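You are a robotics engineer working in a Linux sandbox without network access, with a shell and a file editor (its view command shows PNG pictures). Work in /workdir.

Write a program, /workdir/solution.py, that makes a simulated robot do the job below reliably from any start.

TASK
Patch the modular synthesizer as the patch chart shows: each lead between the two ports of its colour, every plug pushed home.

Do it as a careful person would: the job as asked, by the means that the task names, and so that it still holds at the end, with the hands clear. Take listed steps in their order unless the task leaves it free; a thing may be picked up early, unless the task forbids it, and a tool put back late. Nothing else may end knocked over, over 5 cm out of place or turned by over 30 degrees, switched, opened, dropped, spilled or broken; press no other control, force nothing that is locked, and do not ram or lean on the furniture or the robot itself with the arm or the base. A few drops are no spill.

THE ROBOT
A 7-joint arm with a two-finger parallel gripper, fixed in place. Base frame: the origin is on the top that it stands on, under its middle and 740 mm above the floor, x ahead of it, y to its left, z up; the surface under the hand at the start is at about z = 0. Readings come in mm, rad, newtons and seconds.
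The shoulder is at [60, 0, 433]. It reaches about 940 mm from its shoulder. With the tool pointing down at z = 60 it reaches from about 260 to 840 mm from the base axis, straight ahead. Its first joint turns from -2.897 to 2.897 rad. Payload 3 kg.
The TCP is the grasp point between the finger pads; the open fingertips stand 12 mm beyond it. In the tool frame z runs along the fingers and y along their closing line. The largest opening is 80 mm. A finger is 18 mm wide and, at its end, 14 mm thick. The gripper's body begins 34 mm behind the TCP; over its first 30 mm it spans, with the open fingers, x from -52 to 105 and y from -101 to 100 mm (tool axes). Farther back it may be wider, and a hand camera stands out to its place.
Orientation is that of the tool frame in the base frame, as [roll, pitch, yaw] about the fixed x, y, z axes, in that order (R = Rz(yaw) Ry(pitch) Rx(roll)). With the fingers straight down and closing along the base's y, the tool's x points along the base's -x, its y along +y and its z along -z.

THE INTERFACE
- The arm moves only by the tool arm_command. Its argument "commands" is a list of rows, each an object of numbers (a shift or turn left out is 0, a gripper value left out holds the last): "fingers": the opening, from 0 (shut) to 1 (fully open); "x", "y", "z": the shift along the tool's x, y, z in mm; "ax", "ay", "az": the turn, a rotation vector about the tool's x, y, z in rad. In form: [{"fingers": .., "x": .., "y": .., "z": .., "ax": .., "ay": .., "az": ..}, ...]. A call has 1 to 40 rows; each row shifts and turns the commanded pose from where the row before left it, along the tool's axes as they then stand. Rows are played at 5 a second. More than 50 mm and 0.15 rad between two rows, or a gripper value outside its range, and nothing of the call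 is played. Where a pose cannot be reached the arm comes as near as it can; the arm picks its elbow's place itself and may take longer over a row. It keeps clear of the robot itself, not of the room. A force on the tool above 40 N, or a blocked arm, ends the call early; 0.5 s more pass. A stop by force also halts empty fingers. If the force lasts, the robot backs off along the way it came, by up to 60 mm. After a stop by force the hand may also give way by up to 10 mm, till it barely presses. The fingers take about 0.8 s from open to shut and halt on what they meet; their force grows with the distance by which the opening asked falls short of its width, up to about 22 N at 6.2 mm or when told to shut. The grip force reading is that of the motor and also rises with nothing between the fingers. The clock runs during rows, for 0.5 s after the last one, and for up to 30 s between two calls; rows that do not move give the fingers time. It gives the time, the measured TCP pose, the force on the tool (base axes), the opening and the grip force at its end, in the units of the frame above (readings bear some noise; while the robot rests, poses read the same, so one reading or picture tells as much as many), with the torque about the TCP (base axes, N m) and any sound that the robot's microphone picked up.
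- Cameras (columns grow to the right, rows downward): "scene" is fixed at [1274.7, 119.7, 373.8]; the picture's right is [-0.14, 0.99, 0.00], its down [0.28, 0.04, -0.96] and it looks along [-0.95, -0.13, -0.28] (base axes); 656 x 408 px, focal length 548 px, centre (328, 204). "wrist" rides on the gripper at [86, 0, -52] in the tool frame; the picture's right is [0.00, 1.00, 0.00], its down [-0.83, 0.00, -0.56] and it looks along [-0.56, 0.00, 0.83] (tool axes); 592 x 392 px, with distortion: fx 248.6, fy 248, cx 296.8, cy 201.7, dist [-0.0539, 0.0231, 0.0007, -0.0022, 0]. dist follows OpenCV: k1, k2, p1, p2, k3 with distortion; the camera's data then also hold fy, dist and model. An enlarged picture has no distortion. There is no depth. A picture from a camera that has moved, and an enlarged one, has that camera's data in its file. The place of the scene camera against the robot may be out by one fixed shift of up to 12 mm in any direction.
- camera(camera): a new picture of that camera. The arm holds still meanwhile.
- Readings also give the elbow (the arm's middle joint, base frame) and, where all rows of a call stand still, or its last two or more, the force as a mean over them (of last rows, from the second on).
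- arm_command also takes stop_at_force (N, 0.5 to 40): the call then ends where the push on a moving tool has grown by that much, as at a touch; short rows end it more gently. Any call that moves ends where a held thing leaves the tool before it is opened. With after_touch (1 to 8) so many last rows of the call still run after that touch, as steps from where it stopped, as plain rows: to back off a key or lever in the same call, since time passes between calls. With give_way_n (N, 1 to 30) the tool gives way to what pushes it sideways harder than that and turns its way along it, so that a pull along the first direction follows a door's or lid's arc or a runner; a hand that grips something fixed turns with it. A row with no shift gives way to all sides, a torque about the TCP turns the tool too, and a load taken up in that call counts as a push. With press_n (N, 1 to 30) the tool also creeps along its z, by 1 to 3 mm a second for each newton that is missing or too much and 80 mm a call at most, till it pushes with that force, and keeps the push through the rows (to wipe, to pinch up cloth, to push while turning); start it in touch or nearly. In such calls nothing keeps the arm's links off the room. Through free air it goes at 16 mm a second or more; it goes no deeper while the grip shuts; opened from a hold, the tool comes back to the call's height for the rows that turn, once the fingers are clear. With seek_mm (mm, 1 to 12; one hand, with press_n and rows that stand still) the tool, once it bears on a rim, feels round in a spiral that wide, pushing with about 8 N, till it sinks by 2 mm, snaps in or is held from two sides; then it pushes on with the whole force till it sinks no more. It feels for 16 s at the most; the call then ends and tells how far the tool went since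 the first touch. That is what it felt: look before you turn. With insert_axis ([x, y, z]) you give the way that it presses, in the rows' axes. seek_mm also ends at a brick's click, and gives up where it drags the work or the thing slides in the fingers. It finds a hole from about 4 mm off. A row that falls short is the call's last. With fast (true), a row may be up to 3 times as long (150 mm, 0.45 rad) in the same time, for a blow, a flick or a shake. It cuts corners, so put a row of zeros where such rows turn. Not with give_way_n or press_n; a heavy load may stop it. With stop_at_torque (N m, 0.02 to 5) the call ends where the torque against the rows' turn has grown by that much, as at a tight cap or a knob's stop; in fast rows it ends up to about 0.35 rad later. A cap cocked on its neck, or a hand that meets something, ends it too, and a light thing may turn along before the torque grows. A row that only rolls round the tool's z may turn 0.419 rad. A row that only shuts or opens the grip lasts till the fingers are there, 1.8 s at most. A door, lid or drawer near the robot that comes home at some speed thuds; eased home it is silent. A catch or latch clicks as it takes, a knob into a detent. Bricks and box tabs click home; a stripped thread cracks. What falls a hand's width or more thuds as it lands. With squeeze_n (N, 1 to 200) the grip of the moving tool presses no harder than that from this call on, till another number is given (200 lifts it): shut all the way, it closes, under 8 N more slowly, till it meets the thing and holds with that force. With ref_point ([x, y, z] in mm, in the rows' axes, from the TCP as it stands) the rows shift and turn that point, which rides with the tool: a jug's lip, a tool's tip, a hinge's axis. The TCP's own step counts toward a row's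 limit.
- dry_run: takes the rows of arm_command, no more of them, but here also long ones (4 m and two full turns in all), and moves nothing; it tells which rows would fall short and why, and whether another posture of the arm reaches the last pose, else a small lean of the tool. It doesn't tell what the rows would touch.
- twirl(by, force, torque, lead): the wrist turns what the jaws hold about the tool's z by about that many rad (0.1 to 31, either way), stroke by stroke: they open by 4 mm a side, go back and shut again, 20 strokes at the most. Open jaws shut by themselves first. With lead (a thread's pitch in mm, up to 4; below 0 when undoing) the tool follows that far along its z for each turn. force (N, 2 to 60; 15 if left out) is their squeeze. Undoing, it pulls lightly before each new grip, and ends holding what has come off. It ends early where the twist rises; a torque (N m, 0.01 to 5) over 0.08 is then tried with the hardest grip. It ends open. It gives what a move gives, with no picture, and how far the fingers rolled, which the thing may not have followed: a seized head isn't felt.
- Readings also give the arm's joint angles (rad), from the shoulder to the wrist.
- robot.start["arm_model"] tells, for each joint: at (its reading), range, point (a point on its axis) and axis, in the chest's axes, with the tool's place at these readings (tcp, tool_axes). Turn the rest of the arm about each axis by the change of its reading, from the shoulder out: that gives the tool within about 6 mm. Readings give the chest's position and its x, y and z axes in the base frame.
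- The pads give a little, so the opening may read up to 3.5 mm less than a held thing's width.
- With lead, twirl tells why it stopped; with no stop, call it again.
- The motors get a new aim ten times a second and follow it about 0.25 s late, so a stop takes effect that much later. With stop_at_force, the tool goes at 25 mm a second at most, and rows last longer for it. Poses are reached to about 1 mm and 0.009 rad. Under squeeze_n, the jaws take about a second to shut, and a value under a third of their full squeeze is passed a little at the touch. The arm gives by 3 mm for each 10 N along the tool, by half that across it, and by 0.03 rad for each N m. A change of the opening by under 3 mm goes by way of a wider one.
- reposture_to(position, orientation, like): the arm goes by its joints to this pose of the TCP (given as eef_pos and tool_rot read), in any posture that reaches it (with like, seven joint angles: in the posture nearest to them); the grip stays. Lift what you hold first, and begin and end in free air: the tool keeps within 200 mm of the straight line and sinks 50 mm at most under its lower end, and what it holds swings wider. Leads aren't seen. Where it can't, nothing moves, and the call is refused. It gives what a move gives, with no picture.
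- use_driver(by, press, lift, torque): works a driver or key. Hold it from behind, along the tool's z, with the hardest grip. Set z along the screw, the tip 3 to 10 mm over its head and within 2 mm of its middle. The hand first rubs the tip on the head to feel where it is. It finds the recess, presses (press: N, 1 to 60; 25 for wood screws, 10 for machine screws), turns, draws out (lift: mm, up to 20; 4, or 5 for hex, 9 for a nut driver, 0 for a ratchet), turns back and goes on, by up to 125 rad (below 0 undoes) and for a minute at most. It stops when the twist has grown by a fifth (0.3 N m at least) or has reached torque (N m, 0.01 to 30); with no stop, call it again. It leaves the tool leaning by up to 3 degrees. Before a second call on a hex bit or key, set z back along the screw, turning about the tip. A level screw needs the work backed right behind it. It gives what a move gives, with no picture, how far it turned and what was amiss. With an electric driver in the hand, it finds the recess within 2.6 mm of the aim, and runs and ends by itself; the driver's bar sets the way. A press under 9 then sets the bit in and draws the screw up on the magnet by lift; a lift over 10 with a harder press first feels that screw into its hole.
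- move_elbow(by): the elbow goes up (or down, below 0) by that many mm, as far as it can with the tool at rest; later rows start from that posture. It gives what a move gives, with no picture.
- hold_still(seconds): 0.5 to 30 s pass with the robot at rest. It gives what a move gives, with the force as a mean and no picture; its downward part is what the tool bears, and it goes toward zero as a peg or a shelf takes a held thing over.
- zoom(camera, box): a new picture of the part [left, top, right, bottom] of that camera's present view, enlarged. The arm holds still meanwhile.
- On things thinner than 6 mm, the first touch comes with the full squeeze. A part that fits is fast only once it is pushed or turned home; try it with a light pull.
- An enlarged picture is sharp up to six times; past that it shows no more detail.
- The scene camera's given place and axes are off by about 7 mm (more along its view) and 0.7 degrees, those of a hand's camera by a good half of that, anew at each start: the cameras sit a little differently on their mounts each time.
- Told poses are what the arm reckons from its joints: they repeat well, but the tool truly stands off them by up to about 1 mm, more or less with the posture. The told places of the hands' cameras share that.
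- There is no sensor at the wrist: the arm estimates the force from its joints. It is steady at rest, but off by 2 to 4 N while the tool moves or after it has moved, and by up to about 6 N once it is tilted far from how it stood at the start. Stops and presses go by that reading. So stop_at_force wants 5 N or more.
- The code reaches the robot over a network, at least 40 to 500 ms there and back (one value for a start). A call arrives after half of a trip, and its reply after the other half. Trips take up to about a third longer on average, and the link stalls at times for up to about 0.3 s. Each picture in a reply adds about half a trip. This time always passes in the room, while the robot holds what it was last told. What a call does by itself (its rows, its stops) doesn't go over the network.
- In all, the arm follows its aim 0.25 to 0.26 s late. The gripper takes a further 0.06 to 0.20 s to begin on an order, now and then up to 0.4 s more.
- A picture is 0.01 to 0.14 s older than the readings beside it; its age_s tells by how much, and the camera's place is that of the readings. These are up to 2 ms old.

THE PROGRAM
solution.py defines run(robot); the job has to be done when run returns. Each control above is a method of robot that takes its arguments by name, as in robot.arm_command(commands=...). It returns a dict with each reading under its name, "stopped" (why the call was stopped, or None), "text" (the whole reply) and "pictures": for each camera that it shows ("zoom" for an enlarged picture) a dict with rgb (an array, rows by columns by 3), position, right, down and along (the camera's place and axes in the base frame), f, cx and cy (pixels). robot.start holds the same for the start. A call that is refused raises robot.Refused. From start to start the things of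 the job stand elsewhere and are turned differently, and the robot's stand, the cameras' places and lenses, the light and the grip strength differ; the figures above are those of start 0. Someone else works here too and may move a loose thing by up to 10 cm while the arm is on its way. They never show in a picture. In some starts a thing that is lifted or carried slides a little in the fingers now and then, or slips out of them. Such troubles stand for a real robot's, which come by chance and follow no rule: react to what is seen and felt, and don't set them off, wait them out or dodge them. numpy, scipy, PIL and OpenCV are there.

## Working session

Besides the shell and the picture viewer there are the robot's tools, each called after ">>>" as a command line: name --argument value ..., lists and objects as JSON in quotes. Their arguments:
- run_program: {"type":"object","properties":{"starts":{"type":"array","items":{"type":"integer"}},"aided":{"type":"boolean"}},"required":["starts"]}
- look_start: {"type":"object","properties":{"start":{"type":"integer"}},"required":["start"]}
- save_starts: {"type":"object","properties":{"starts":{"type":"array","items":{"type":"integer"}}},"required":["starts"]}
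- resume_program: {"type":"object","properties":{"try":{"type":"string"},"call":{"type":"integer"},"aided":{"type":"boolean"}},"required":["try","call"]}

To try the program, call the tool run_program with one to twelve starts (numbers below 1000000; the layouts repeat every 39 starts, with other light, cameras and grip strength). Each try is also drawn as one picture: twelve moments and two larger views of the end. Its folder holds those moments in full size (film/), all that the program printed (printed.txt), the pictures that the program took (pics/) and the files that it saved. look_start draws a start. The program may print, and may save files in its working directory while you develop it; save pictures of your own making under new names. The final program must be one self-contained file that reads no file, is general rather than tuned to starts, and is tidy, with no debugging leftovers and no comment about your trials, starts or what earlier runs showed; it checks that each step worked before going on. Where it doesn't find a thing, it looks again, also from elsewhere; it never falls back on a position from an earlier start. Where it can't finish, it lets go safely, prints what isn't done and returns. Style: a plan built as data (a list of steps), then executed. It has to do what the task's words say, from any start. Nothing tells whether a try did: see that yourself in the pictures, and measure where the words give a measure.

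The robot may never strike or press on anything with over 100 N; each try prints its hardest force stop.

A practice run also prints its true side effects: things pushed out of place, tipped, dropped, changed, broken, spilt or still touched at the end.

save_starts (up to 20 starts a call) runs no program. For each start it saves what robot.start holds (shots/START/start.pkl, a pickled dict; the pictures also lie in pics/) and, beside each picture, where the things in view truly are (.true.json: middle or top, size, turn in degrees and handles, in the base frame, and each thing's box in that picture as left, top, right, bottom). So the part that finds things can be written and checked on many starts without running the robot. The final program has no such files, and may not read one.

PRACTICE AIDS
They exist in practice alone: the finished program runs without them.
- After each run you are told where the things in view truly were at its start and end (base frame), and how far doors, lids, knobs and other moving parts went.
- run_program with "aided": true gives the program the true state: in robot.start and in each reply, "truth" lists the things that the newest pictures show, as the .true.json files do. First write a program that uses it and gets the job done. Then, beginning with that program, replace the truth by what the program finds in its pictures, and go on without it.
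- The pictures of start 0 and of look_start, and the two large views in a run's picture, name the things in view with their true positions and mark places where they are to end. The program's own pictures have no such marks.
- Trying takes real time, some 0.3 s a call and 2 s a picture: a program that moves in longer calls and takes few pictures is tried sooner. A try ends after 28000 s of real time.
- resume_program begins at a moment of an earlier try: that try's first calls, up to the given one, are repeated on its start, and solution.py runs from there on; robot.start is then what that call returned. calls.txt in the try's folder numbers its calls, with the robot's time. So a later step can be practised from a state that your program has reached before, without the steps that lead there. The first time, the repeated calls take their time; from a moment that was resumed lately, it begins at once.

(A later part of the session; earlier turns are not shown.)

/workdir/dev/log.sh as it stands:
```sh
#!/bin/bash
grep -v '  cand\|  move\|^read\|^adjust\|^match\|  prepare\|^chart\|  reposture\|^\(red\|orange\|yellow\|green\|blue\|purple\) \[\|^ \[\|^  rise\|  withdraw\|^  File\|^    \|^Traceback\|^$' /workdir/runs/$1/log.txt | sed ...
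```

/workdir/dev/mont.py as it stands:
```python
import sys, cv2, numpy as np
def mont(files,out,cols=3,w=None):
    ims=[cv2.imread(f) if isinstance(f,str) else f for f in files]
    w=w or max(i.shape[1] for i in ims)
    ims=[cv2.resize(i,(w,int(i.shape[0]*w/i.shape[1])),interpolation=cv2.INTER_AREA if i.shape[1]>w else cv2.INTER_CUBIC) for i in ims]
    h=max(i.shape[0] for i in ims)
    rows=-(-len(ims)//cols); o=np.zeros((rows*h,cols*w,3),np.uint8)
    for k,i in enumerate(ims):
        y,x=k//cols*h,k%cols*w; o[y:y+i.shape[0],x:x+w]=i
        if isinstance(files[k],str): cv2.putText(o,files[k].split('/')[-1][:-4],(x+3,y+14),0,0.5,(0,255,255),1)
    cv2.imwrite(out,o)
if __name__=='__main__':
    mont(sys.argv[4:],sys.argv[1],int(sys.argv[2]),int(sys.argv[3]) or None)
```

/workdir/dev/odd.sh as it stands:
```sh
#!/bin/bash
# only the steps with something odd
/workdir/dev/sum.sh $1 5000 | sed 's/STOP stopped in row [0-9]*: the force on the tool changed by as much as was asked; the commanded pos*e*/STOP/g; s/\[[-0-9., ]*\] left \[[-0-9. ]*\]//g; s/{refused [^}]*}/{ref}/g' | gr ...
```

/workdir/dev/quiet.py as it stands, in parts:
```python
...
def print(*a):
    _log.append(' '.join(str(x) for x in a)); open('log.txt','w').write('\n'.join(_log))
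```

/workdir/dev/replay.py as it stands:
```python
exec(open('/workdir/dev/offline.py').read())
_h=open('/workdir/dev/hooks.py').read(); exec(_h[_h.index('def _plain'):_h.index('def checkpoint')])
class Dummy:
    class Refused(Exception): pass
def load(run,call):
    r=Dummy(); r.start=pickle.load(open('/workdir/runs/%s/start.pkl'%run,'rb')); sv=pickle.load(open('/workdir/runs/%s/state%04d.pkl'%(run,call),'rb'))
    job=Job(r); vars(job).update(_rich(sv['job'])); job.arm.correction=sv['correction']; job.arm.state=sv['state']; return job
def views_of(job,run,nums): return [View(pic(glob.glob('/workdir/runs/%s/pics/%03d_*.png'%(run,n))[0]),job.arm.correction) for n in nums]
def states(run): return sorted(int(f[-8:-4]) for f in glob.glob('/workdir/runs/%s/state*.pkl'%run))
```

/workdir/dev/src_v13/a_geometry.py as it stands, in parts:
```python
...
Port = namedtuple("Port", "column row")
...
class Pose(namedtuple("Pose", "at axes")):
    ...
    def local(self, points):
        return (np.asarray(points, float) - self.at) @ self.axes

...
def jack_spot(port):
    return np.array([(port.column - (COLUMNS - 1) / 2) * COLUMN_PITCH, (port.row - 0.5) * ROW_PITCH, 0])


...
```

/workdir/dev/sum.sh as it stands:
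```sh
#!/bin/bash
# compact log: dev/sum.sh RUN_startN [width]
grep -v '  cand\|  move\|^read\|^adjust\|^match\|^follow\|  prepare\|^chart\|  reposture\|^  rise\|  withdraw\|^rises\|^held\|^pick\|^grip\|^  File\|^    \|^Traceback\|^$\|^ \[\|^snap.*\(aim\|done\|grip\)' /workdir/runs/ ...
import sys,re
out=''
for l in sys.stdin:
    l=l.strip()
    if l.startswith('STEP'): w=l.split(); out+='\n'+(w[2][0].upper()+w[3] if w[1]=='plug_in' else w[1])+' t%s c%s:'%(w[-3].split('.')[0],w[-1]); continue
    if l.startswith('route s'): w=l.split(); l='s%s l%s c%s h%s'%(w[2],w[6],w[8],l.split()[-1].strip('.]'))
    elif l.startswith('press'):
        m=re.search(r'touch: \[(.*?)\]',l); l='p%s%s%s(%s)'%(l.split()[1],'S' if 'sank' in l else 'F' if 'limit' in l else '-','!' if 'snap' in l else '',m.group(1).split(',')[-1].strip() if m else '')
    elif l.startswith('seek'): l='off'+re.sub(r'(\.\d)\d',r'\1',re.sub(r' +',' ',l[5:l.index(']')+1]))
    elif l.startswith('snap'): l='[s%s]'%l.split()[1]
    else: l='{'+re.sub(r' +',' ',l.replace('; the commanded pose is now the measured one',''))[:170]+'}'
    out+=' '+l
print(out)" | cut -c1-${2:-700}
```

View /workdir/view/m.png

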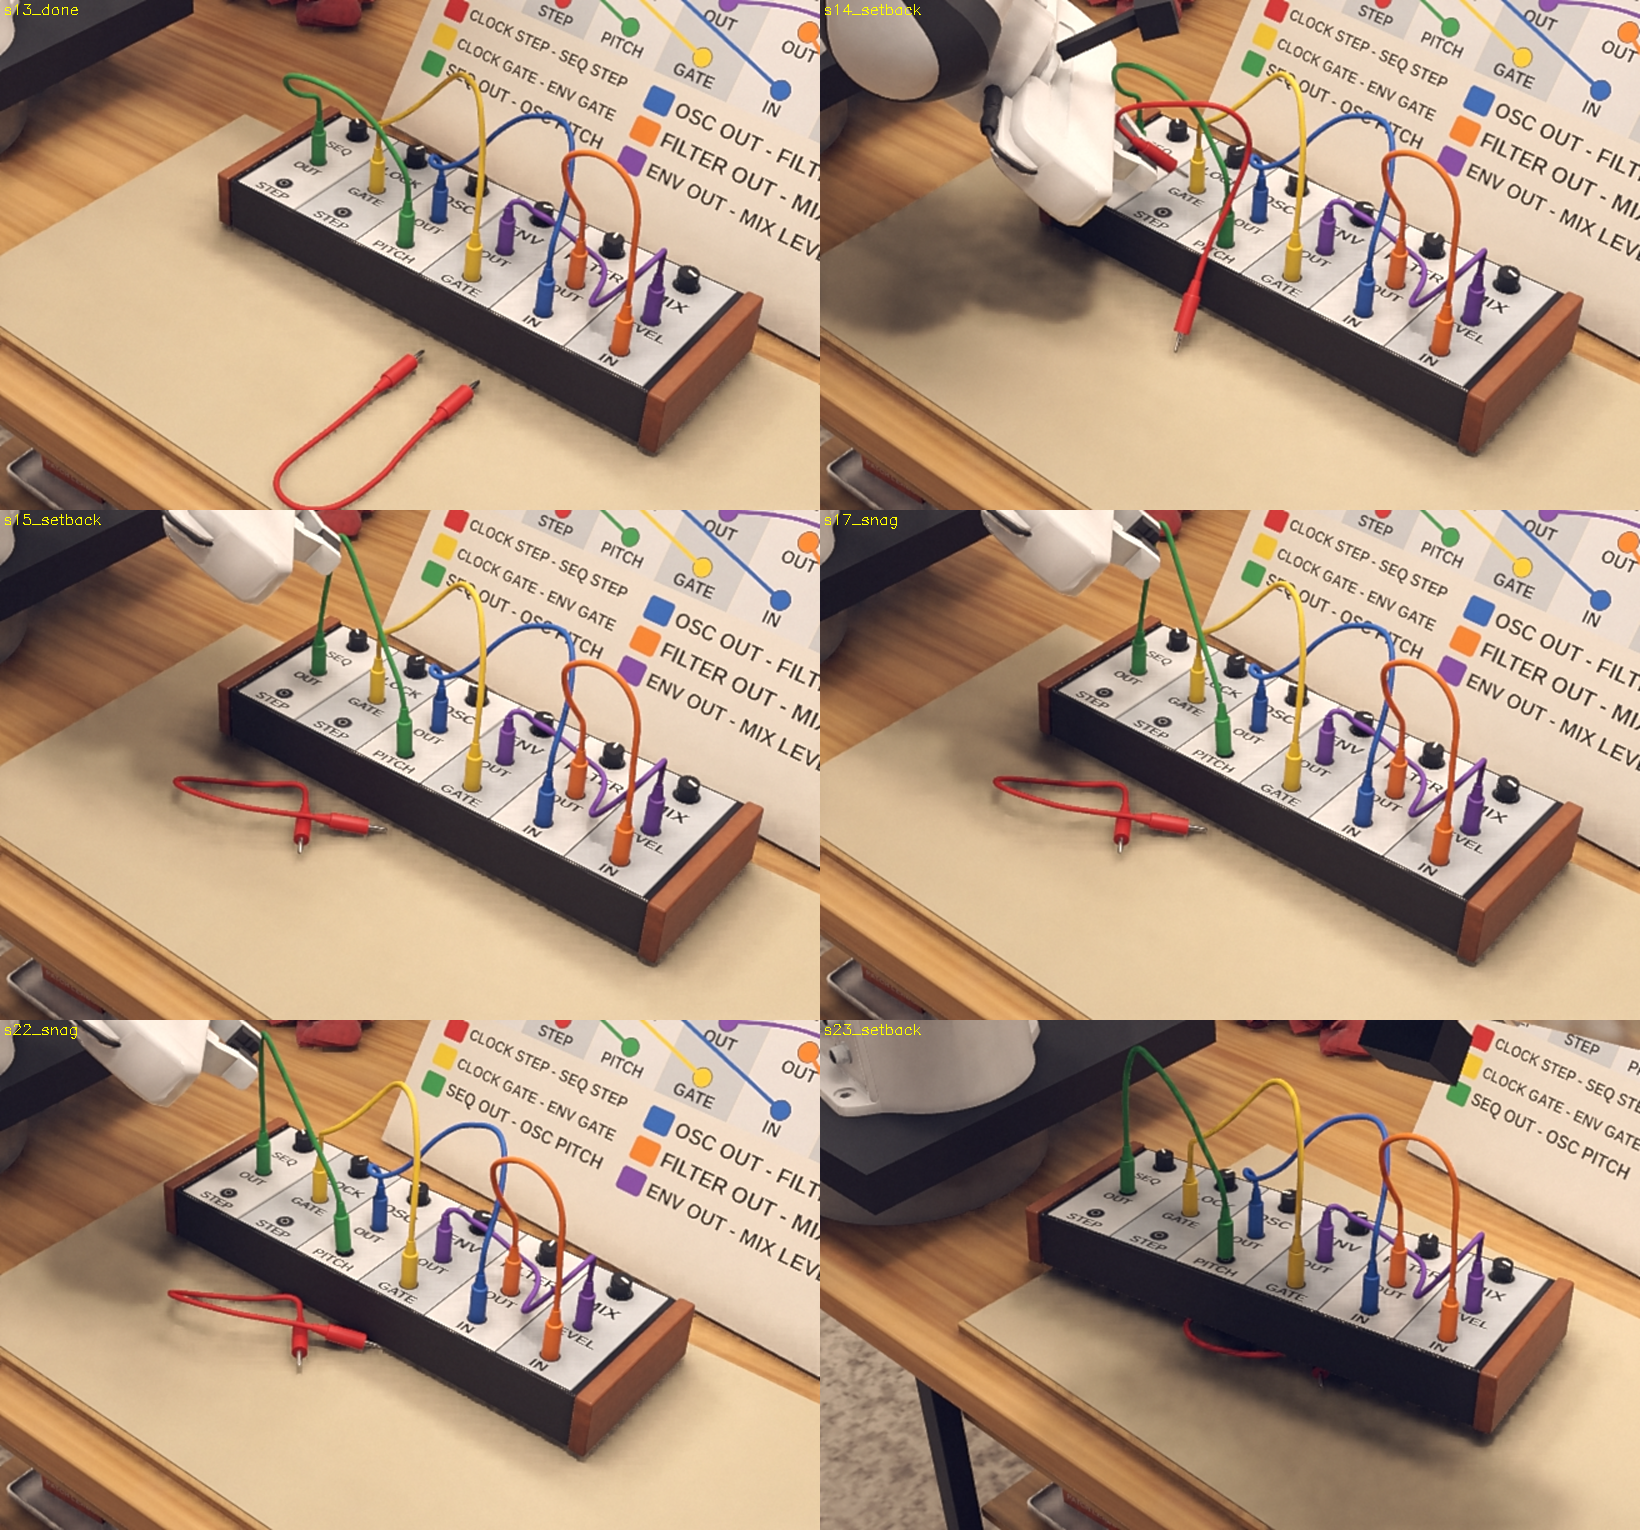

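```bash
cd /workdir && grep -v "^  move\|^  cand\|^  rise\|^  prepare\|^  reposture\|^follow" runs/036_start350/log.txt | cut -c1-200 | awk '/STEP plug_in orange/{f=1} f' | sed 's/stopped in row 3: it sank and bears again, or is held from two sides; the commanded pose is now the measured one/SANK/; s/the tool went since the first touch://' | head -130
```

```text
STEP plug_in orange 4B 160.5 call 80
rises red None inf
rises green None inf
rises purple -0.3 -0.2
route slant 43 skew -0 lean 20 cost 4.4 grip 1.9 n 90 via [ -19. -153.   74.] [ -4. -30.  28.]
pick orange [197.73 -74.11 -40.06] [-0.    1.    0.02] refit [-0.15 -0.08 -0.14] [1. 1. 1. 1.] held [ 4.92  0.   21.94]
grip 9.4 [-0.41  0.56 -0.89]
held [ 0.62 -0.47 -0.46] -1.862 0.415
press 11 4.5 SANK [' [-0.1, 1.4, -9.7]'] 9.8 [0.6, -0.9,
press 18 1 None [' [-0.2, 0.2, -0.6]'] 9.8 [1.7, 0.2, 10.0]
seek [ 0.78 -1.51  3.95] False bias [ 0.18 -0.17  0.  ]
press 22 1 None [' [0.1, 0.0, -0.4]'] 9.4 [2.0, 1.4, 8.8]
SETBACK the orange plug went in without a snap
snap 3 setback
  withdraw 0 0.452
STEP plug_in orange 4B 268.8 call 114
rises red None inf
rises orange 4.4 inf
rises green None inf
rises purple -0.1 0.0
push_home slant 43 lean -39 2.116 0.0
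pick orange [82.5  19.    4.41] [ 0.  0. -1.] refit [ 0.66 -0.22 -0.43] [1.   1.   0.73 0.92] held [ 4.92  0.   21.94]
grip 9.4 [-0.48  0.16  0.35]
press 22 1 None [' [0.0, 0.2, -0.5]'] 9.4 [2.7, 3.3, 4.4]
SETBACK the orange plug went in without a snap
snap 4 setback
  withdraw 0 0.535
STEP plug_in orange 4B 321.1 call 134
rises red None inf
rises orange 5.0 inf
rises green None inf
rises purple -0.2 -0.3
push_home slant 43 lean -19 2.423 0.093
pick orange [82.5 19.   5. ] [ 0.  0. -1.] refit [ 0.42 -0.53 -0.56] [0.96 1.   0.65 0.88] held [ 9.77  0.   16.74]
grip 9.6 [0.78 0.41 1.2 ]
press 22 1 None [' [-0.1, -0.2, -0.1]'] 9.6 [0.0, 2.9, 9.3]
SETBACK the orange plug went in without a snap
snap 5 setback
  withdraw 0 0.485
STEP plug_in orange 4B 372.2 call 154
rises red None inf
rises orange 4.2 inf
rises green None inf
rises purple -0.4 -0.4
push_home slant -45 lean -39 5.005 0.0
pick orange [82.5  19.    4.18] [ 0.  0. -1.] refit [ 1.17 -0.45  0.04] [1.   0.96 0.77 1.  ] held [-5.42  0.   21.62]
grip 9.4 [ 0.32 -0.1  -0.22]
press 22 1 None [' [0.3, -0.4, -0.5]'] 9.4 [1.6, 3.3, 9.6]
SETBACK the orange plug went in without a snap
snap 6 setback
  withdraw 0 0.492
STEP plug_in orange 4B 426.0 call 174
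rises red None inf
rises orange 2.0 inf
rises green None inf
rises purple -0.5 -0.8
push_home slant 36 lean 101 7.38 0.103
pick orange [82.5  19.    1.97] [ 0.  0. -1.] refit [ 0.26 -1.27  0.88] [1.   0.88 0.65 0.54] held [ 6.55  0.   18.1 ]
grip 10.0 [ 0.04 -0.08  1.09]
press 22 1 None [' [0.1, -0.1, -0.1]'] 10.0 [1.3, 2.5, 10.0]
SETBACK the orange plug went in without a snap
snap 7 setback
  withdraw 0 0.445
STEP plug_in orange 5F 479.6 call 194
rises red None inf
rises orange 4.9 inf
rises green None inf
rises purple -0.2 -0.6
route slant -54 skew 21 lean 90 cost 15.5 grip 7.3 n 236 via [ -11. -164.   74.] [ -2. -30.  28.]
SETBACK the way to the plug is out of reach
snap 8 setback
STEP plug_in orange 5F 509.3 call 204
rises orange 3.5 None
rises purple -0.1 None
route none 0 0
shift orange [81.86 14.45 60.77] [  56.75 -175.    -30.  ] swing 0.0
pinch 2.2
snap 9 pinch
STOP stopped in row 18: the force on the tool changed by as much as was asked; the commanded po [ 403.3 -161.7   27.4] left [-0.51  0.31 -0.92] [0.5, -0.6, 1.4]
SETBACK no orange plug lay where it could be taken
snap 10 setback
  withdraw 0 0.807
STEP plug_in orange 5F 559.0 call 222
MOVED [-0.8   1.46  0.  ] 0.1
rises red None inf
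rises green None inf
rises purple -0.3 -0.1
route slant 36 skew -0 lean 110 cost 15.9 grip 7.1 n 232 via [  -8. -183.   74.] [ -1. -30.  28.]
pick orange [  42.35 -125.53  -40.57] [-0.04  1.   -0.08] refit [0.   0.   0.08] [1. 1. 1. 1.] held [ 3.09  0.   22.86]
grip 9.4 [0.46 0.92 0.63]
held [ 1.64 -0.55 -0.6 ] 4.584 0.57
press 11 4.5 SANK [' [0.3, 0.0, -5.9]', 'heard: snap'] 9
seek [-0.01 -0.24  0.32] True bias [ 0.18 -0.17  0.  ]
  withdraw 0 0.314
snap 11 done
STEP plug_in blue 2B 638.6 call 249
rises orange inf 1.3
rises purple -0.6 -0.4
route slant 43 skew 0 lean 30 cost 2.5 grip 1.9 n 23 via [ -27. -157.   74.] [ -5. -30.  28.]
pick blue [-109.86  -75.03  -40.14] [-0.    1.    0.02] refit [ 0.19  0.29 -0.08] [1. 1. 1. 1.] held [ 4.92  0.   21.94]
grip 9.3 [-1.66  0.14  0.2 ]
held [-1.24  0.43 -0.8 ] -2.435 0.381
press 11 4.5 SANK [' [-0.1, -0.6, -12.8]', 'heard: snap'
seek [ 0.58 -1.09  1.18] True bias [ 0.21 -0.25  0.  ]
  withdraw 0 0.402
snap 12 done
STEP plug_in blue 4F 702.8 call 278
rises orange inf 0.3
rises blue -0.3 inf
rises purple -0.3 -0.3
route slant 54 skew 0 lean 150 cost 3.2 grip 0.4 n 138 via [-42. -74.  50.] [-15. -26.  28.]
pick blue [ -49.87 -137.34  -36.92] [-0.52 -0.66 -0.54] refit [-0.09  0.06 -0.95] [1.   1.   1.   0.89] held [13.69  0.   15.5 ]
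grip 9.8 [ 0.2   0.07 -0.12]
held [-0.52 -0.81 -0.46] 2.005 0.499
press 11 4.5 SANK [' [0.3, 0.1, -5.3]', 'heard: snap'] 9
seek [-0.04 -0.6   0.58] True bias [ 0.25 -0.33  0.  ]
  withdraw 0 1.476
snap 13 done
STEP plug_in yellow 1B 763.8 call 305
rises orange inf None
rises blue -0.5 -0.4
rises purple -0.6 -0.3
route slant 43 skew -0 lean 30 cost 2.6 grip 1.7 n 26 via [ -27. -157.   74.] [ -5. -30.  28.]
pick yellow [-198.61  -75.01  -40.55] [-0.01  1.   -0.02] refit [-0.13  0.6  -0.06] [1. 1. 1. 1.] held [ 4.92  0.   21.94]
grip 9.4 [ 0.08  0.34 -0.61]
held [ 0.82 -0.47 -0.34] -1.576 0.545
press 11 4.5 SANK [' [-0.8, 0.7, -12.7]', 'heard: snap']
seek [ 0.83 -1.28  0.53] True bias [ 0.34 -0.5   0.  ]
  withdraw 0 0.318
snap 14 done
```

```bash
cd /workdir && dev/odd.sh 036 330 | grep -v "^$" | head -60; grep -h "real time" runs/036*/log.txt
```

```text
real time 2728.612
real time 2080.896
real time 2202.697
real time 2278.063
real time 1895.337
real time 4707.773
real time 1868.248
real time 1620.118
real time 1939.65
real time 3038.915
real time 1883.918
real time 4056.961grep: /workdir/runs/036/log.txt: No such file or directory
```

```bash
cd /workdir && grep -H "^press 22\|^press 18\|^press 2[0-9]" runs/02[2-9]*/log.txt runs/03*/log.txt | sed 's/stopped in row 3: it sank and bears again, or is held from two sides; the commanded pose is now the measured one/SANK/; s/the tool went since the first touch://; s/runs\///; s/\/log.txt//' | cut -c1-150 | awk '{print}' | tail -90; cat dev/sum.sh
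```

```text
034_start29:press 18 1 None [' [0.0, -0.1, -1.5]'] 9.8 [-1.4, 2.1, 9.1]
034_start29:press 22 1 SANK [' [0.4, 0.1, -4.6]', 'heard: snap'] 10.1 [0.3, 0.0, 1.3]
034_start29:press 18 1 None [' [0.4, 0.2, -1.7]'] 9.4 [-0.7, -0.7, 8.6]
034_start29:press 22 1 SANK [' [-0.3, -0.5, -4.5]', 'heard: snap'] 9.8 [0.5, 1.9, 2.0]
034_start29:press 18 1 None [' [0.1, -0.2, -1.5]'] 9.8 [0.7, 2.8, 4.9]
034_start29:press 22 1 SANK [' [-0.1, 0.1, -4.5]', 'heard: snap'] 10.1 [-0.5, -1.6, -0.1]
034_start30:press 18 1 SANK [' [0.6, -0.2, -5.4]', 'heard: snap'] 9.8 [1.0, 1.2, 2.2]
034_start30:press 18 1 SANK [' [0.1, 0.2, -1.9]', 'heard: snap'] 10.1 [-0.8, 1.5, 0.3]
034_start30:press 18 1 SANK [' [-0.1, 0.5, -4.3]', 'heard: snap'] 10.1 [-3.0, -0.9, -1.1]
034_start31:press 18 1 SANK [' [0.1, 1.2, -4.2]', 'heard: snap'] 9.7 [-0.2, 3.0, 1.7]
034_start31:press 18 1 SANK [' [0.2, -0.3, -4.1]', 'heard: snap'] 9.2 [-1.5, 2.0, 0.5]
034_start31:press 18 1 None [' [0.2, -0.1, -0.1]'] 9.9 [0.9, 3.5, 9.1]
034_start31:press 22 1 None [' [0.0, 0.0, -0.2]'] 9.9 [4.9, 0.7, 8.3]
034_start31:press 22 1 None [' [-0.2, -0.1, -1.4]'] 9.9 [2.4, 2.2, 6.9]
034_start31:press 22 1 SANK [' [0.3, 0.0, -2.1]', 'heard: snap'] 9.9 [1.7, 1.8, 3.0]
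035_start199:press 18 1 None [' [0.0, -0.1, -1.5]'] 10.2 [0.6, 0.5, 11.5]
035_start199:press 22 1 SANK [' [-0.3, 0.1, -4.9]', 'heard: snap'] 10.4 [0.2, 2.2, 4.3]
035_start214:press 18 1 None [' [-0.7, 0.0, -1.5]'] 9.9 [0.8, -3.3, 8.7]
035_start214:press 22 1 SANK [' [-0.3, 0.5, -4.6]', 'heard: snap'] 9.7 [0.5, -2.9, 4.6]
035_start214:press 18 1 SANK [' [-0.5, 0.8, -7.9]', 'heard: snap'] 9.9 [1.1, -2.9, 2.5]
035_start214:press 18 1 None [' [-0.3, -0.4, -3.4]'] 10.1 [5.3, 1.3, 6.0]
035_start214:press 22 1 SANK [' [0.1, 0.4, -7.2]', 'heard: snap'] 9.9 [1.6, -2.6, 2.6]
035_start214:press 18 1 SANK [' [0.8, -0.2, -5.0]', 'heard: snap'] 9.9 [-0.3, -0.8, 3.7]
035_start238:press 18 1 None [' [-0.3, 0.2, -1.6]'] 9.7 [-2.0, -2.8, 10.4]
035_start238:press 22 1 SANK [' [0.7, 0.2, -3.5]', 'heard: snap'] 9.5 [-1.7, -2.7, 0.5]
035_start238:press 18 1 None [' [0.0, 0.1, -0.9]'] 9.7 [-1.8, -2.7, 9.3]
035_start238:press 22 1 SANK [' [-0.3, 0.2, -5.1]', 'heard: snap'] 9.9 [-0.4, 1.8, 2.7]
035_start244:press 18 1 SANK [' [-0.1, -0.4, -4.4]', 'heard: snap'] 9.7 [-2.2, -0.8, -0.5]
035_start244:press 18 1 None [' [0.1, 0.2, -1.8]'] 9.5 [1.0, -0.3, 7.9]
035_start244:press 22 1 SANK [' [0.3, 0.2, -2.9]', 'heard: snap'] 9.6 [-0.9, 0.1, 0.7]
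035_start245:press 18 1 None [' [0.1, 0.1, -2.2]'] 10.0 [-2.6, -2.1, 5.6]
035_start245:press 22 1 SANK [' [0.2, 0.3, -5.3]', 'heard: snap'] 9.6 [-0.3, -1.5, 0.2]
035_start282:press 18 1 SANK [' [0.6, 0.9, -4.1]', 'heard: snap'] 9.6 [0.3, 0.5, 1.3]
035_start282:press 18 1 SANK [' [0.2, -1.0, -4.3]', 'heard: snap'] 9.6 [0.4, -0.6, 1.4]
035_start282:press 18 1 None [' [0.0, -0.1, -2.2]'] 9.6 [0.4, -3.0, 6.5]
035_start282:press 22 1 SANK [' [0.1, 1.3, -2.0]', 'heard: snap'] 9.6 [3.6, -0.7, 0.1]
035_start282:press 18 1 SANK [' [0.0, 0.3, -3.3]', 'heard: snap'] 9.6 [0.6, 1.1, -0.1]
035_start282:press 18 1 SANK [' [0.4, -0.4, -3.1]', 'heard: snap'] 10.0 [-1.3, 0.4, 0.1]
035_start283:press 18 1 SANK [' [0.2, 0.3, -4.6]', 'heard: snap'] 9.3 [0.7, 0.2, 1.5]
035_start283:press 18 1 SANK [' [-0.1, 0.7, -3.2]', 'heard: snap'] 9.3 [-1.2, -0.5, 1.3]
035_start283:press 18 1 SANK [' [-0.5, 0.3, -2.3]', 'heard: snap'] 9.3 [0.5, -0.1, 1.0]
035_start32:press 18 1 SANK [' [0.0, -0.1, -0.9]', 'heard: snap'] 9.7 [0.8, -1.5, -0.7]
035_start32:press 18 1 SANK [' [0.1, -0.1, -3.1]', 'heard: snap'] 9.9 [-1.2, -0.7, 3.0]
035_start35:press 18 1 SANK [' [-0.2, -0.3, -3.3]', 'heard: snap'] 9.5 [0.3, 0.3, 2.3]
035_start36:press 18 1 None [' [0.3, 0.0, -1.6]'] 8.9 [-1.9, 2.2, 8.5]
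035_start36:press 22 1 None [' [0.1, 0.1, -1.1]'] 9.2 [-0.8, 1.6, 7.0]
035_start36:press 22 1 SANK [' [0.2, -0.1, -2.1]', 'heard: snap'] 9.6 [-0.2, 1.6, 1.0]
035_start36:press 18 1 SANK [' [1.0, -1.1, -5.0]', 'heard: snap'] 9.6 [-0.5, 1.1, 0.9]
035_start37:press 18 1 SANK [' [-0.1, -0.1, -4.6]', 'heard: snap'] 10.0 [1.4, -0.7, 1.8]
035_start37:press 18 1 SANK [' [-0.4, 0.1, -3.9]', 'heard: snap'] 9.6 [1.4, -0.9, 0.9]
036_start316:press 18 1 SANK [' [-0.2, 0.2, -4.0]', 'heard: snap'] 9.9 [1.6, -2.3, 1.7]
036_start316:press 18 1 SANK [' [0.1, 0.0, -1.4]', 'heard: snap'] 10.1 [0.0, -0.1, 2.1]
036_start321:press 18 1 SANK [' [-0.4, -0.3, -3.1]', 'heard: snap'] 9.6 [-1.4, -0.2, -3.6]
036_start321:press 18 1 None [' [-0.1, 0.0, -2.2]'] 9.9 [-0.6, -2.7, 4.8]
036_start321:press 22 1 SANK [' [0.0, -0.4, -2.4]', 'heard: snap'] 10.1 [0.3, -0.5, 0.2]
036_start322:press 18 1 None [' [0.0, 0.1, -1.5]'] 9.3 [1.8, -3.5, 8.3]
036_start322:press 22 1 SANK [' [0.7, 0.6, -4.0]', 'heard: snap'] 9.3 [1.1, 0.2, 4.0]
036_start322:press 18 1 SANK [' [-0.2, -0.4, -3.7]', 'heard: snap'] 9.6 [2.0, 0.5, 2.1]
036_start322:press 18 1 SANK [' [-0.1, -0.3, -2.7]', 'heard: snap'] 9.9 [1.8, 1.0, 0.1]
036_start323:press 18 1 SANK [' [-0.3, 0.2, -4.6]', 'heard: snap'] 9.7 [-0.3, 0.6, 1.4]
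036_start323:press 18 1 None [' [-0.7, 0.1, -2.2]'] 9.5 [3.6, 1.0, 7.7]
036_start323:press 22 1 SANK [' [0.0, 0.0, -4.3]', 'heard: snap'] 9.7 [0.5, -0.6, 1.7]
036_start331:press 18 1 SANK [' [-0.4, 0.4, -4.8]', 'heard: snap'] 9.8 [-1.0, 1.0, 1.6]
036_start331:press 18 1 None [' [-0.5, 0.0, -5.6]'] 10.0 [-0.7, -1.0, 6.2]
036_start331:press 18 1 None [' [0.9, -1.2, 0.0]'] 10.0 [-1.7, -1.1, 9.9]
036_start331:press 18 1 None [' [-0.4, 0.6, 0.0]'] 9.0 [-0.4, -2.4, 7.1]
036_start331:press 22 1 None [' [-0.1, 0.0, -1.8]'] 9.8 [-0.1, 3.2, 4.2]
036_start331:press 22 1 None [' [0.0, -0.3, -0.8]'] 10.0 [1.8, 4.4, 4.5]
036_start331:press 22 1 None [' [0.0, -0.1, -0.4]'] 10.0 [0.6, 1.1, 7.0]
036_start331:press 22 1 None [' [0.0, 0.0, -0.1]'] 10.2 [1.0, -1.3, 4.9]
036_start331:press 22 1 None [' [0.0, 0.4, -0.3]'] 10.0 [-2.4, 1.5, 5.1]
036_start331:press 22 1 None [' [0.0, 0.2, -0.1]'] 10.2 [2.8, -4.1, 8.7]
036_start332:press 18 1 None [' [-0.2, -0.2, -0.7]'] 9.4 [0.1, 1.4, 4.0]
036_start332:press 22 1 SANK [' [0.1, 0.1, -5.4]', 'heard: snap'] 9.4 [0.6, 0.6, -2.4]
036_start332:press 18 1 SANK [' [-0.2, -0.2, -3.4]', 'heard: snap'] 9.4 [0.2, -0.4, -0.9]
036_start333:press 18 1 SANK [' [0.2, 0.1, -4.4]', 'heard: snap'] 9.4 [-0.6, -0.1, 2.3]
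036_start335:press 18 1 SANK [' [-0.4, 0.2, -2.4]', 'heard: snap'] 10.1 [-0.5, 1.0, 7.7]
036_start339:press 18 1 SANK [' [-3.6, 2.3, -12.4]'] 9.9 [0.7, 2.8, 1.0]
036_start339:press 18 1 None [' [0.3, 0.0, -2.2]'] 9.8 [-2.3, 3.6, 6.6]
036_start339:press 22 1 SANK [' [-1.1, 0.4, -3.7]', 'heard: snap'] 10.1 [1.1, 1.2, 3.0]
036_start342:press 18 1 SANK [' [0.2, -0.1, -4.7]', 'heard: snap'] 9.2 [1.1, -0.2, -2.6]
036_start350:press 18 1 None [' [-0.2, 0.2, -0.6]'] 9.8 [1.7, 0.2, 10.0]
036_start350:press 22 1 None [' [0.1, 0.0, -0.4]'] 9.4 [2.0, 1.4, 8.8]
036_start350:press 22 1 None [' [0.0, 0.2, -0.5]'] 9.4 [2.7, 3.3, 4.4]
036_start350:press 22 1 None [' [-0.1, -0.2, -0.1]'] 9.6 [0.0, 2.9, 9.3]
036_start350:press 22 1 None [' [0.3, -0.4, -0.5]'] 9.4 [1.6, 3.3, 9.6]
036_start350:press 22 1 None [' [0.1, -0.1, -0.1]'] 10.0 [1.3, 2.5, 10.0]
036_start350:press 18 1 None [' [-1.4, -0.3, 0.0]'] 9.3 [-0.5, 1.5, 11.7]
036_start350:press 18 1 None [' [0.0, -0.1, -1.8]'] 9.4 [-0.4, 5.5, 11.0]
036_start350:press 22 1 SANK [' [0.0, 0.1, -2.7]', 'heard: snap'] 9.8 [-0.4, -0.5, 4.5]
#!/bin/bash
# compact log: dev/sum.sh RUN_startN [width]
grep -v '  cand\|  move\|^read\|^adjust\|^match\|^follow\|  prepare\|^chart\|  reposture\|^  rise\|  withdraw\|^rises\|^held\|^pick\|^grip\|^  File\|^    \|^Traceback\|^$\|^ \[\|^snap.*\(aim\|done\|grip\)' /workdir/runs/$1/log.txt | python3 -c "
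import sys,re
out=''
for l in sys.stdin:
    l=l.strip()
    if l.startswith('STEP'): w=l.split(); out+='\n'+(w[2][0].upper()+w[3] if w[1]=='plug_in' else w[1])+' t%s c%s:'%(w[-3].split('.')[0],w[-1]); continue
    if l.startswith('route s'): w=l.split(); l='s%s l%s c%s h%s'%(w[2],w[6],w[8],l.split()[-1].strip('.]'))
    elif l.startswith('press'):
        m=re.search(r'touch: \[(.*?)\]',l); l='p%s%s%s(%s)'%(l.split()[1],'S' if 'sank' in l else 'F' if 'limit' in l else '-','!' if 'snap' in l else '',m.group(1).split(',')[-1].strip() if m else '')
    elif l.startswith('seek'): l='off'+re.sub(r'(\.\d)\d',r'\1',re.sub(r' +',' ',l[5:l.index(']')+1]))
    elif l.startswith('snap'): l='[s%s]'%l.split()[1]
    else: l='{'+re.sub(r' +',' ',l.replace('; the commanded pose is now the measured one',''))[:170]+'}'
    out+=' '+l
print(out)" | cut -c1-${2:-700}
```

```bash
cd /workdir && python3 dev/mont.py view/m.png 2 820 runs/036_start350/s03_setback.png runs/036_start350/s05_setback.png runs/036_start350/s07_setback.png runs/036_start350/s09_pinch.png; grep -n "press_n" runs/036_start350/calls.txt | head -8 | cut -c1-260
```

```text
(no output)
```

View /workdir/view/m.png

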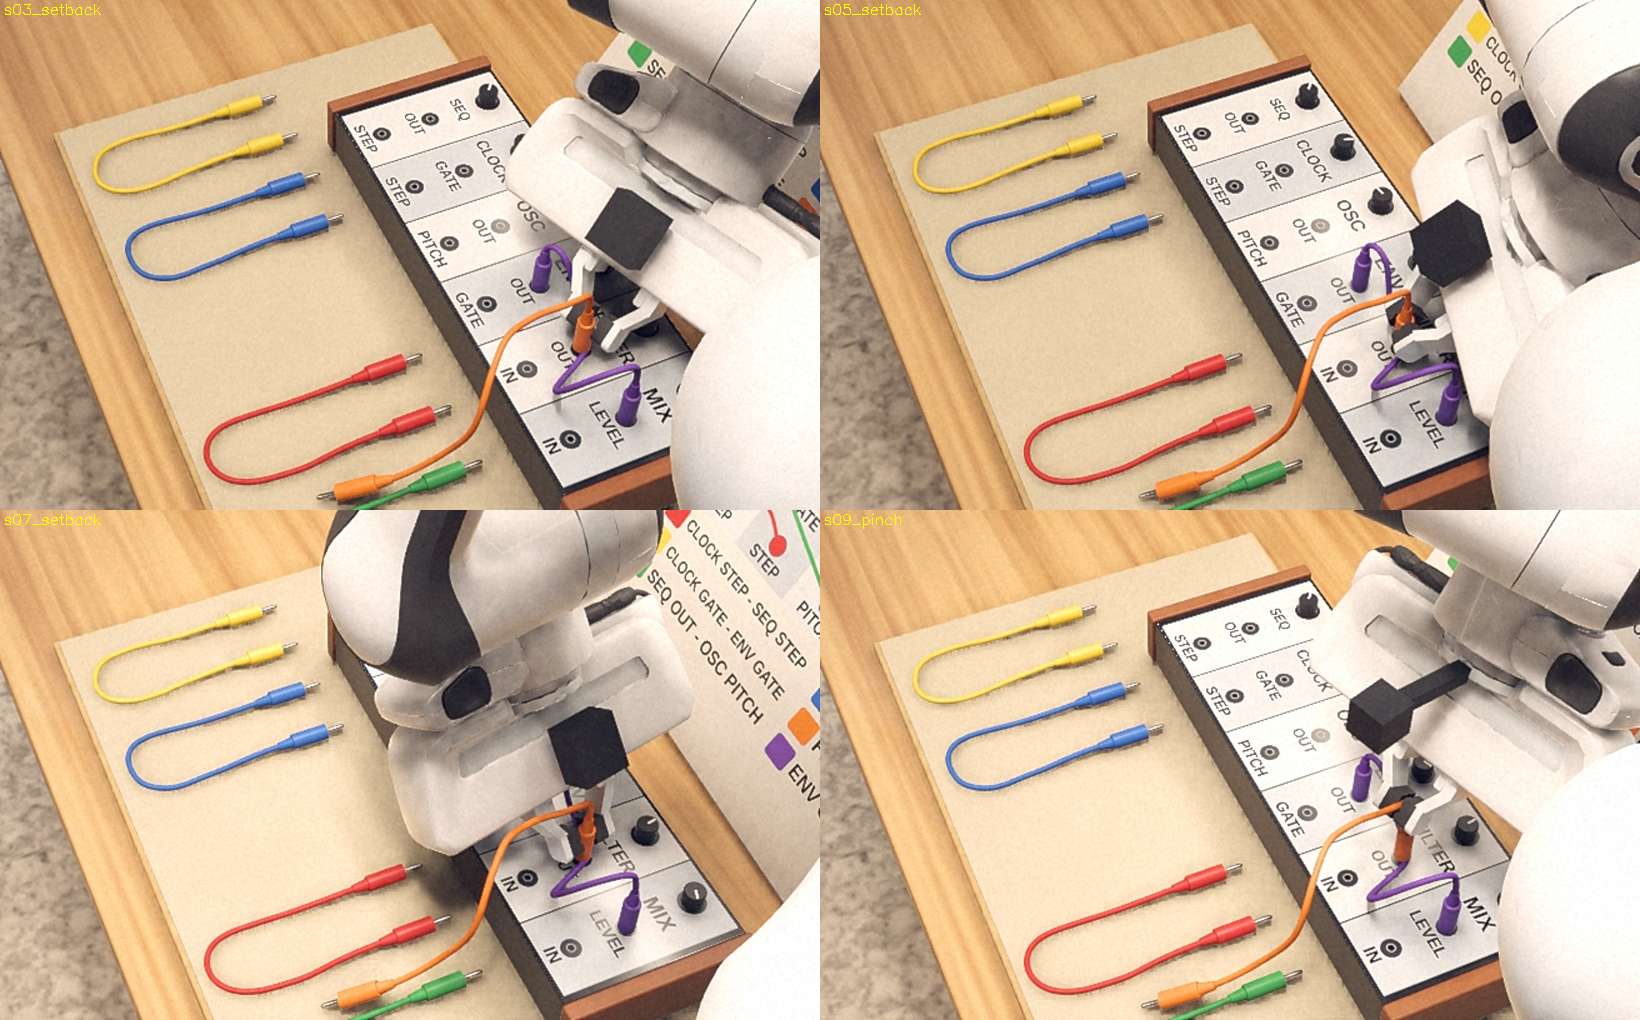

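```bash
cd /workdir && cat > dev/t40.py <<'E'
exec(open('/workdir/dev/replay.py').read())
for call in (80,114,134):
    job=load('036_start350',call); c=job.panel.local(job.cables['purple'])-jack_spot(Port(4,1))
    print(call, c[np.linalg.norm(c,axis=1)<24].round().tolist())
E
python3 dev/t40.py; for r in runs/03[456]*; do n=${r##*start}; case $((n%39)) in 4|9|10|11|19) echo "== $r ($((n%39)))"; dev/sum.sh ${r#runs/} 260 | grep "^R[01]F";; esac; done
```

```text
80 []
114 [[7.0, 22.0, 7.0]]
134 [[6.0, -4.0, 2.0], [-16.0, 11.0, 8.0], [-14.0, 8.0, 9.0], [5.0, -6.0, 4.0], [6.0, -7.0, 3.0], [9.0, -11.0, 2.0], [10.0, -14.0, 4.0]]
== runs/034_start160 (4)
R1F t879 c337: s43 l130 c13.5 h28 p11S!(-6.6) off[ 1.2 0.7 -0.2]
R0F t963 c367: s54 l-170 c3.7 h28 p11-(-3.0) off[ 0.7 -4.3 9.9 ] {stands [ 2.61 -14.23 11.84] [ 0.08 -0.51 -0.85]} {TROUBLE the red plug has slid too far in the fingers} [s24] {SETBACK the red plug has slid too far in the fingers} [s25]
R0F t1055 c402: s-84 l170 c5.7 h28 p11S!(-6.0) off[0.3 0.6 1.5]
== runs/034_start175 (19)
R1F t790 c328: s43 l130 c13.5 h28 p11S!(-6.0) off[ 0.7 0.9 -1.0]
R0F t871 c358: s54 l-170 c1.6 h28 p11S!(-5.9) off[ 0.2 -0.2 -0.8]
== runs/034_start199 (4)
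R1F t811 c323: s40 l80 c14.6 h28 {refused [ 0.59 -0.21 -0.64 2.63 -0.85 0.39 0.08] [ 1.23 0.09 -1.66 2.47 -1.84 -0.44 -1.38] it found no way there; nothing moved} {refused [ 0.9 0.1 -0.98 2.09 -1.28 0.21 -0.62] [ 1.61 0.73 -1.79 2.38 -2.52 -0.43 -2.88] it foun
R1F t880 c385: s40 l80 c14.4 h28 {refused [ 1.32 0.12 -1.28 2.35 -0.74 0.74 0.1 ] [ 1.73 0.72 -1.86 2.61 -1.68 -0. -1.45] it found no way there; nothing moved} {refused [ 1.19 0.13 -1.34 1.95 -1.15 0.24 -0.68] [ 1.6 0.75 -1.81 2.39 -2.44 -0.44 -2.97] it found 
R1F t986 c439: s-62 l130 c15.3 h28 p11S!(-6.0) off[-0.1 0.5 1.4]
R0F t1077 c473: s54 l-170 c3.5 h28 p11S!(-5.3) off[-0.0 -0.0 0.0]
== runs/034_start206 (11)
R1F t1050 c396: s43 l120 c15.9 h28 p11-(-6.2) off[-4.4 1.4 5.7] {stands [-4.69 1.33 8.72] [-0.01 -0.01 -1. ]} {TROUBLE the red plug has slid too far in the fingers} [s26] {SETBACK the red plug has slid too far in the fingers} [s27]
R1F t1188 c436: s43 l80 c19.6 h10 {refused [ 0.5 -0.28 -0.56 2.7 -0.87 0.38 -0.21] [ 1.19 0.04 -1.63 2.5 -1.8 -0.44 -1.57] it found no way there; nothing moved} {refused [ 0.82 0.1 -0.89 2.18 -1.24 0.22 -0.89] [ 1.63 0.76 -1.8 2.39 -2.46 -0.39 -2.93] it found 
R1F t1295 c488: s-62 l130 c20.0 h10 p11S!(-5.7) off[0.5 0.2 0.4 ]
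R0F t1388 c518: s54 l-170 c5.3 h10 p11S(-8.6) p18S!(-4.4) off[ 0.5 -2.1 -1.6]
== runs/034_start243 (9)
R1F t808 c303: s43 l120 c9.6 h28 p11-(-4.7) off[-0.7 -4.4 9.0] {stands [ 3.36 -2.07 11.85] [ 0.23 0.13 -0.96]} {TROUBLE the red plug has slid too far in the fingers} [s22] {STOP stopped in row 9: the force on the tool changed by as much as was asked; the comma
R1F t941 c343: s43 l120 c12.3 h28 p11-(-4.5) off[ 1.8 -0.4 9.1] {stands [ 1.63 -0.61 11.05] [-0. 0.01 -1. ]} p11S!(-6.3) off[-0.8 -0.6 0.9]
R0F t1055 c381: s-84 l-180 c14.5 h28 p11S(-3.4) p18S!(-2.4) off[ 0.0 0.1 -3.1]
== runs/034_start244 (10)
R1F t814 c330: s40 l80 c13.3 h28 {refused [ 0.1 -0.19 -0.08 2.63 -0.91 0.42 0.1 ] [ 1.02 0. -1.42 2.49 -1.8 -0.4 -1.39] it found no way there; nothing moved} {refused [ 0.41 0.1 -0.47 2.09 -1.26 0.22 -0.63] [ 1.64 0.74 -1.79 2.38 -2.51 -0.44 -2.88] it found no
R1F t911 c379: s40 l80 c21.6 h28 {refused [ 1.07 -0.16 -1.55 2.65 -1.39 -0.29 -1.66] [ 1.6 0.72 -1.8 2.39 -2.47 -0.42 -2.97] it found no way there; nothing moved} {refused [ 0.7 0.08 -0.95 2.29 -0.61 0.2 -1. ] [ 1.6 0.72 -1.8 2.39 -2.47 -0.42 -2.97] it found n
R1F t1001 c411: s54 l120 c17.6 h28 {refused [-0.15 -0.2 0.01 2.63 1.76 0.29 1.09] [ 0. -0.27 -0.27 2.7 1.5 0.49 -2.11] it found no way there; nothing moved} p11S!(-6.1) off[-0.2 0.4 0.6]
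R0F t1083 c445: s54 l-180 c1.8 h28 p11S(-3.0) p18S!(-3.2) off[ 0.1 -0.4 0.6]
== runs/035_start199 (4)
R1F t753 c315: s54 l130 c14.9 h28 p11S!(-12.1) off[-0.0 0.6 0.9]
R0F t835 c345: s54 l-170 c3.6 h28 p11S!(-6.8) off[-0.0 -0.2 -0.0]
== runs/035_start214 (19)
R1F t904 c333: s43 l80 c17.4 h10 {refused [ 0.41 -0.29 -0.46 2.71 -0.88 0.41 0.09] [ 1.13 -0. -1.57 2.5 -1.81 -0.43 -1.38] 2} {refused [ 0.7 -0.14 -0.95 2.61 -1.33 -0.02 -0.66] [ 1.13 -0. -1.57 2.5 -1.81 -0.43 -1.38] 1} {refused [ 0.89 -0.01 -1.34 2.51 -1.8 -0
R0F t1004 c371: s54 l-170 c7.0 h28 p11S!(-5.0) off[ 0.4 -0.4 1.0]
== runs/035_start238 (4)
R1F t871 c323: s40 l80 c14.9 h10 {refused [ 0.56 -0.32 -0.64 2.73 -0.9 0.36 0.15] [ 1.19 0.03 -1.64 2.49 -1.86 -0.48 -1.34] 2} {refused [ 0.81 -0.12 -1.07 2.61 -1.38 -0.07 -0.59] [ 1.19 0.03 -1.64 2.49 -1.86 -0.48 -1.34] 1} {refused [ 0.73 0. -1.18 2.49 -1.89 
R0F t972 c360: s54 l-170 c7.1 h10 p11S!(-5.5) off[-0.6 0.9 1.4]
== runs/035_start244 (10)
R1F t779 c327: s43 l130 c17.2 h10 p11S!(-6.0) off[0.9 0.9 0.8]
R0F t865 c356: s54 l-170 c3.9 h10 p11S!(-4.2) off[-0.2 -0.2 1.6]
== runs/035_start245 (11)
R1F t719 c317: s43 l80 c14.7 h28 {refused [ 0.47 -0.18 -0.5 2.6 -0.89 0.44 0.07] [ 1.14 0.04 -1.56 2.47 -1.8 -0.35 -1.45] 2} {refused [ 0.72 -0.06 -0.94 2.54 -1.35 0.04 -0.67] [ 1.14 0.04 -1.56 2.47 -1.8 -0.35 -1.45] 1} {refused [ 1.18 0.02 -1.59 2.48 -1.79 -0
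R0F t808 c356: s54 l-170 c3.1 h28 p11S!(-6.0) off[ 0.0 0.7 -0.8]
== runs/035_start282 (9)
R1F t893 c346: s43 l120 c9.3 h28 p11S!(-4.7) off[0.7 0.4 0.2]
R0F t971 c375: s54 l-170 c2.3 h28 p11S!(-12.9) off[ 0.2 -0.7 -1.0]
== runs/035_start283 (10)
R1F t1136 c417: s40 l80 c14.0 h28 {refused [ 0.56 -0.32 -0.61 2.73 -0.87 0.36 0.08] [ 1.21 0.02 -1.64 2.51 -1.83 -0.48 -1.39] 2} {refused [ 0.84 -0.14 -1.09 2.62 -1.34 -0.07 -0.65] [ 1.21 0.02 -1.64 2.51 -1.83 -0.48 -1.39] 1} {refused [ 0.85 0.01 -1.29 2.5 -1.
R0F t1238 c455: s54 l-170 c4.1 h28 p11S!(-6.0) off[-0.1 -0.0 -0.8]
== runs/036_start316 (4)
R1F t982 c401: s-62 l130 c15.3 h28 p11S!(-6.1) off[0.3 0. 2.3]
R0F t1068 c430: s54 l-170 c3.5 h28 p11S!(-5.6) off[-0.7 0.0 -0.3]
== runs/036_start321 (9)
R1F t762 c303: s43 l120 c9.5 h28 p11S!(-6.6) off[-0.7 -0.9 -0.4]
R0F t846 c332: s54 l-170 c1.8 h28 p11S!(-6.0) off[ 0.1 -0.3 0.3]
== runs/036_start322 (10)
R1F t853 c313: s43 l130 c12.6 h28 p11S!(-6.2) off[ 0.6 0.6 -1.0]
R0F t939 c342: s54 l-170 c1.8 h28 p11S!(-12.7) off[ 0.4 -1.0 -1.6]
== runs/036_start323 (11)
R1F t725 c318: s43 l80 c16.2 h10 {refused [ 0.13 -0.25 -0.13 2.7 -0.84 0.43 0.05] [ 1.02 -0.05 -1.45 2.52 -1.77 -0.36 -1.41] 2} {refused [ 0.52 -0.14 -0.73 2.61 -1.3 0.03 -0.68] [ 1.02 -0.05 -1.45 2.52 -1.77 -0.36 -1.41] 1} {refused [ 0.97 -0.05 -1.41 2.53 -1.
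R0F t834 c363: s54 l-170 c7.2 h10 p11S!(-6.6) off[-0.3 -0.3 -1.2]
== runs/036_start331 (19)
R1F t1030 c376: s-62 l130 c15.9 h28 p11-(-6.8) off[-2.2 -4.4 7.1] {stands [-2.22 -4.42 7.15] [ 0. -0.01 -1. ]} p11S(-8.3) p18-(0.0) off[ 1.1 -2.3 -2.0] {stands [14.78 9.43 2.2 ] [ 0.32 0.27 -0.91]} p11S(-9.0) p18-(0.0) off[ 1.3 1.7 -4.7] {stands [ 1.38 1.7 -4.
R1F t1255 c452: {HEARD ['heard: thud']} {MOVED [-112.75 -79.03 0. ] 11.06} {UNFILLED green Port(column=2, row=0) 6.779} {UNFILLED orange Port(column=5, row=0) 5.75} {UNFILLED yellow Port(column=3, row=0) 7.937} {UNFILLED blue Port(column=4, row=0) 7.517} {SETB
```

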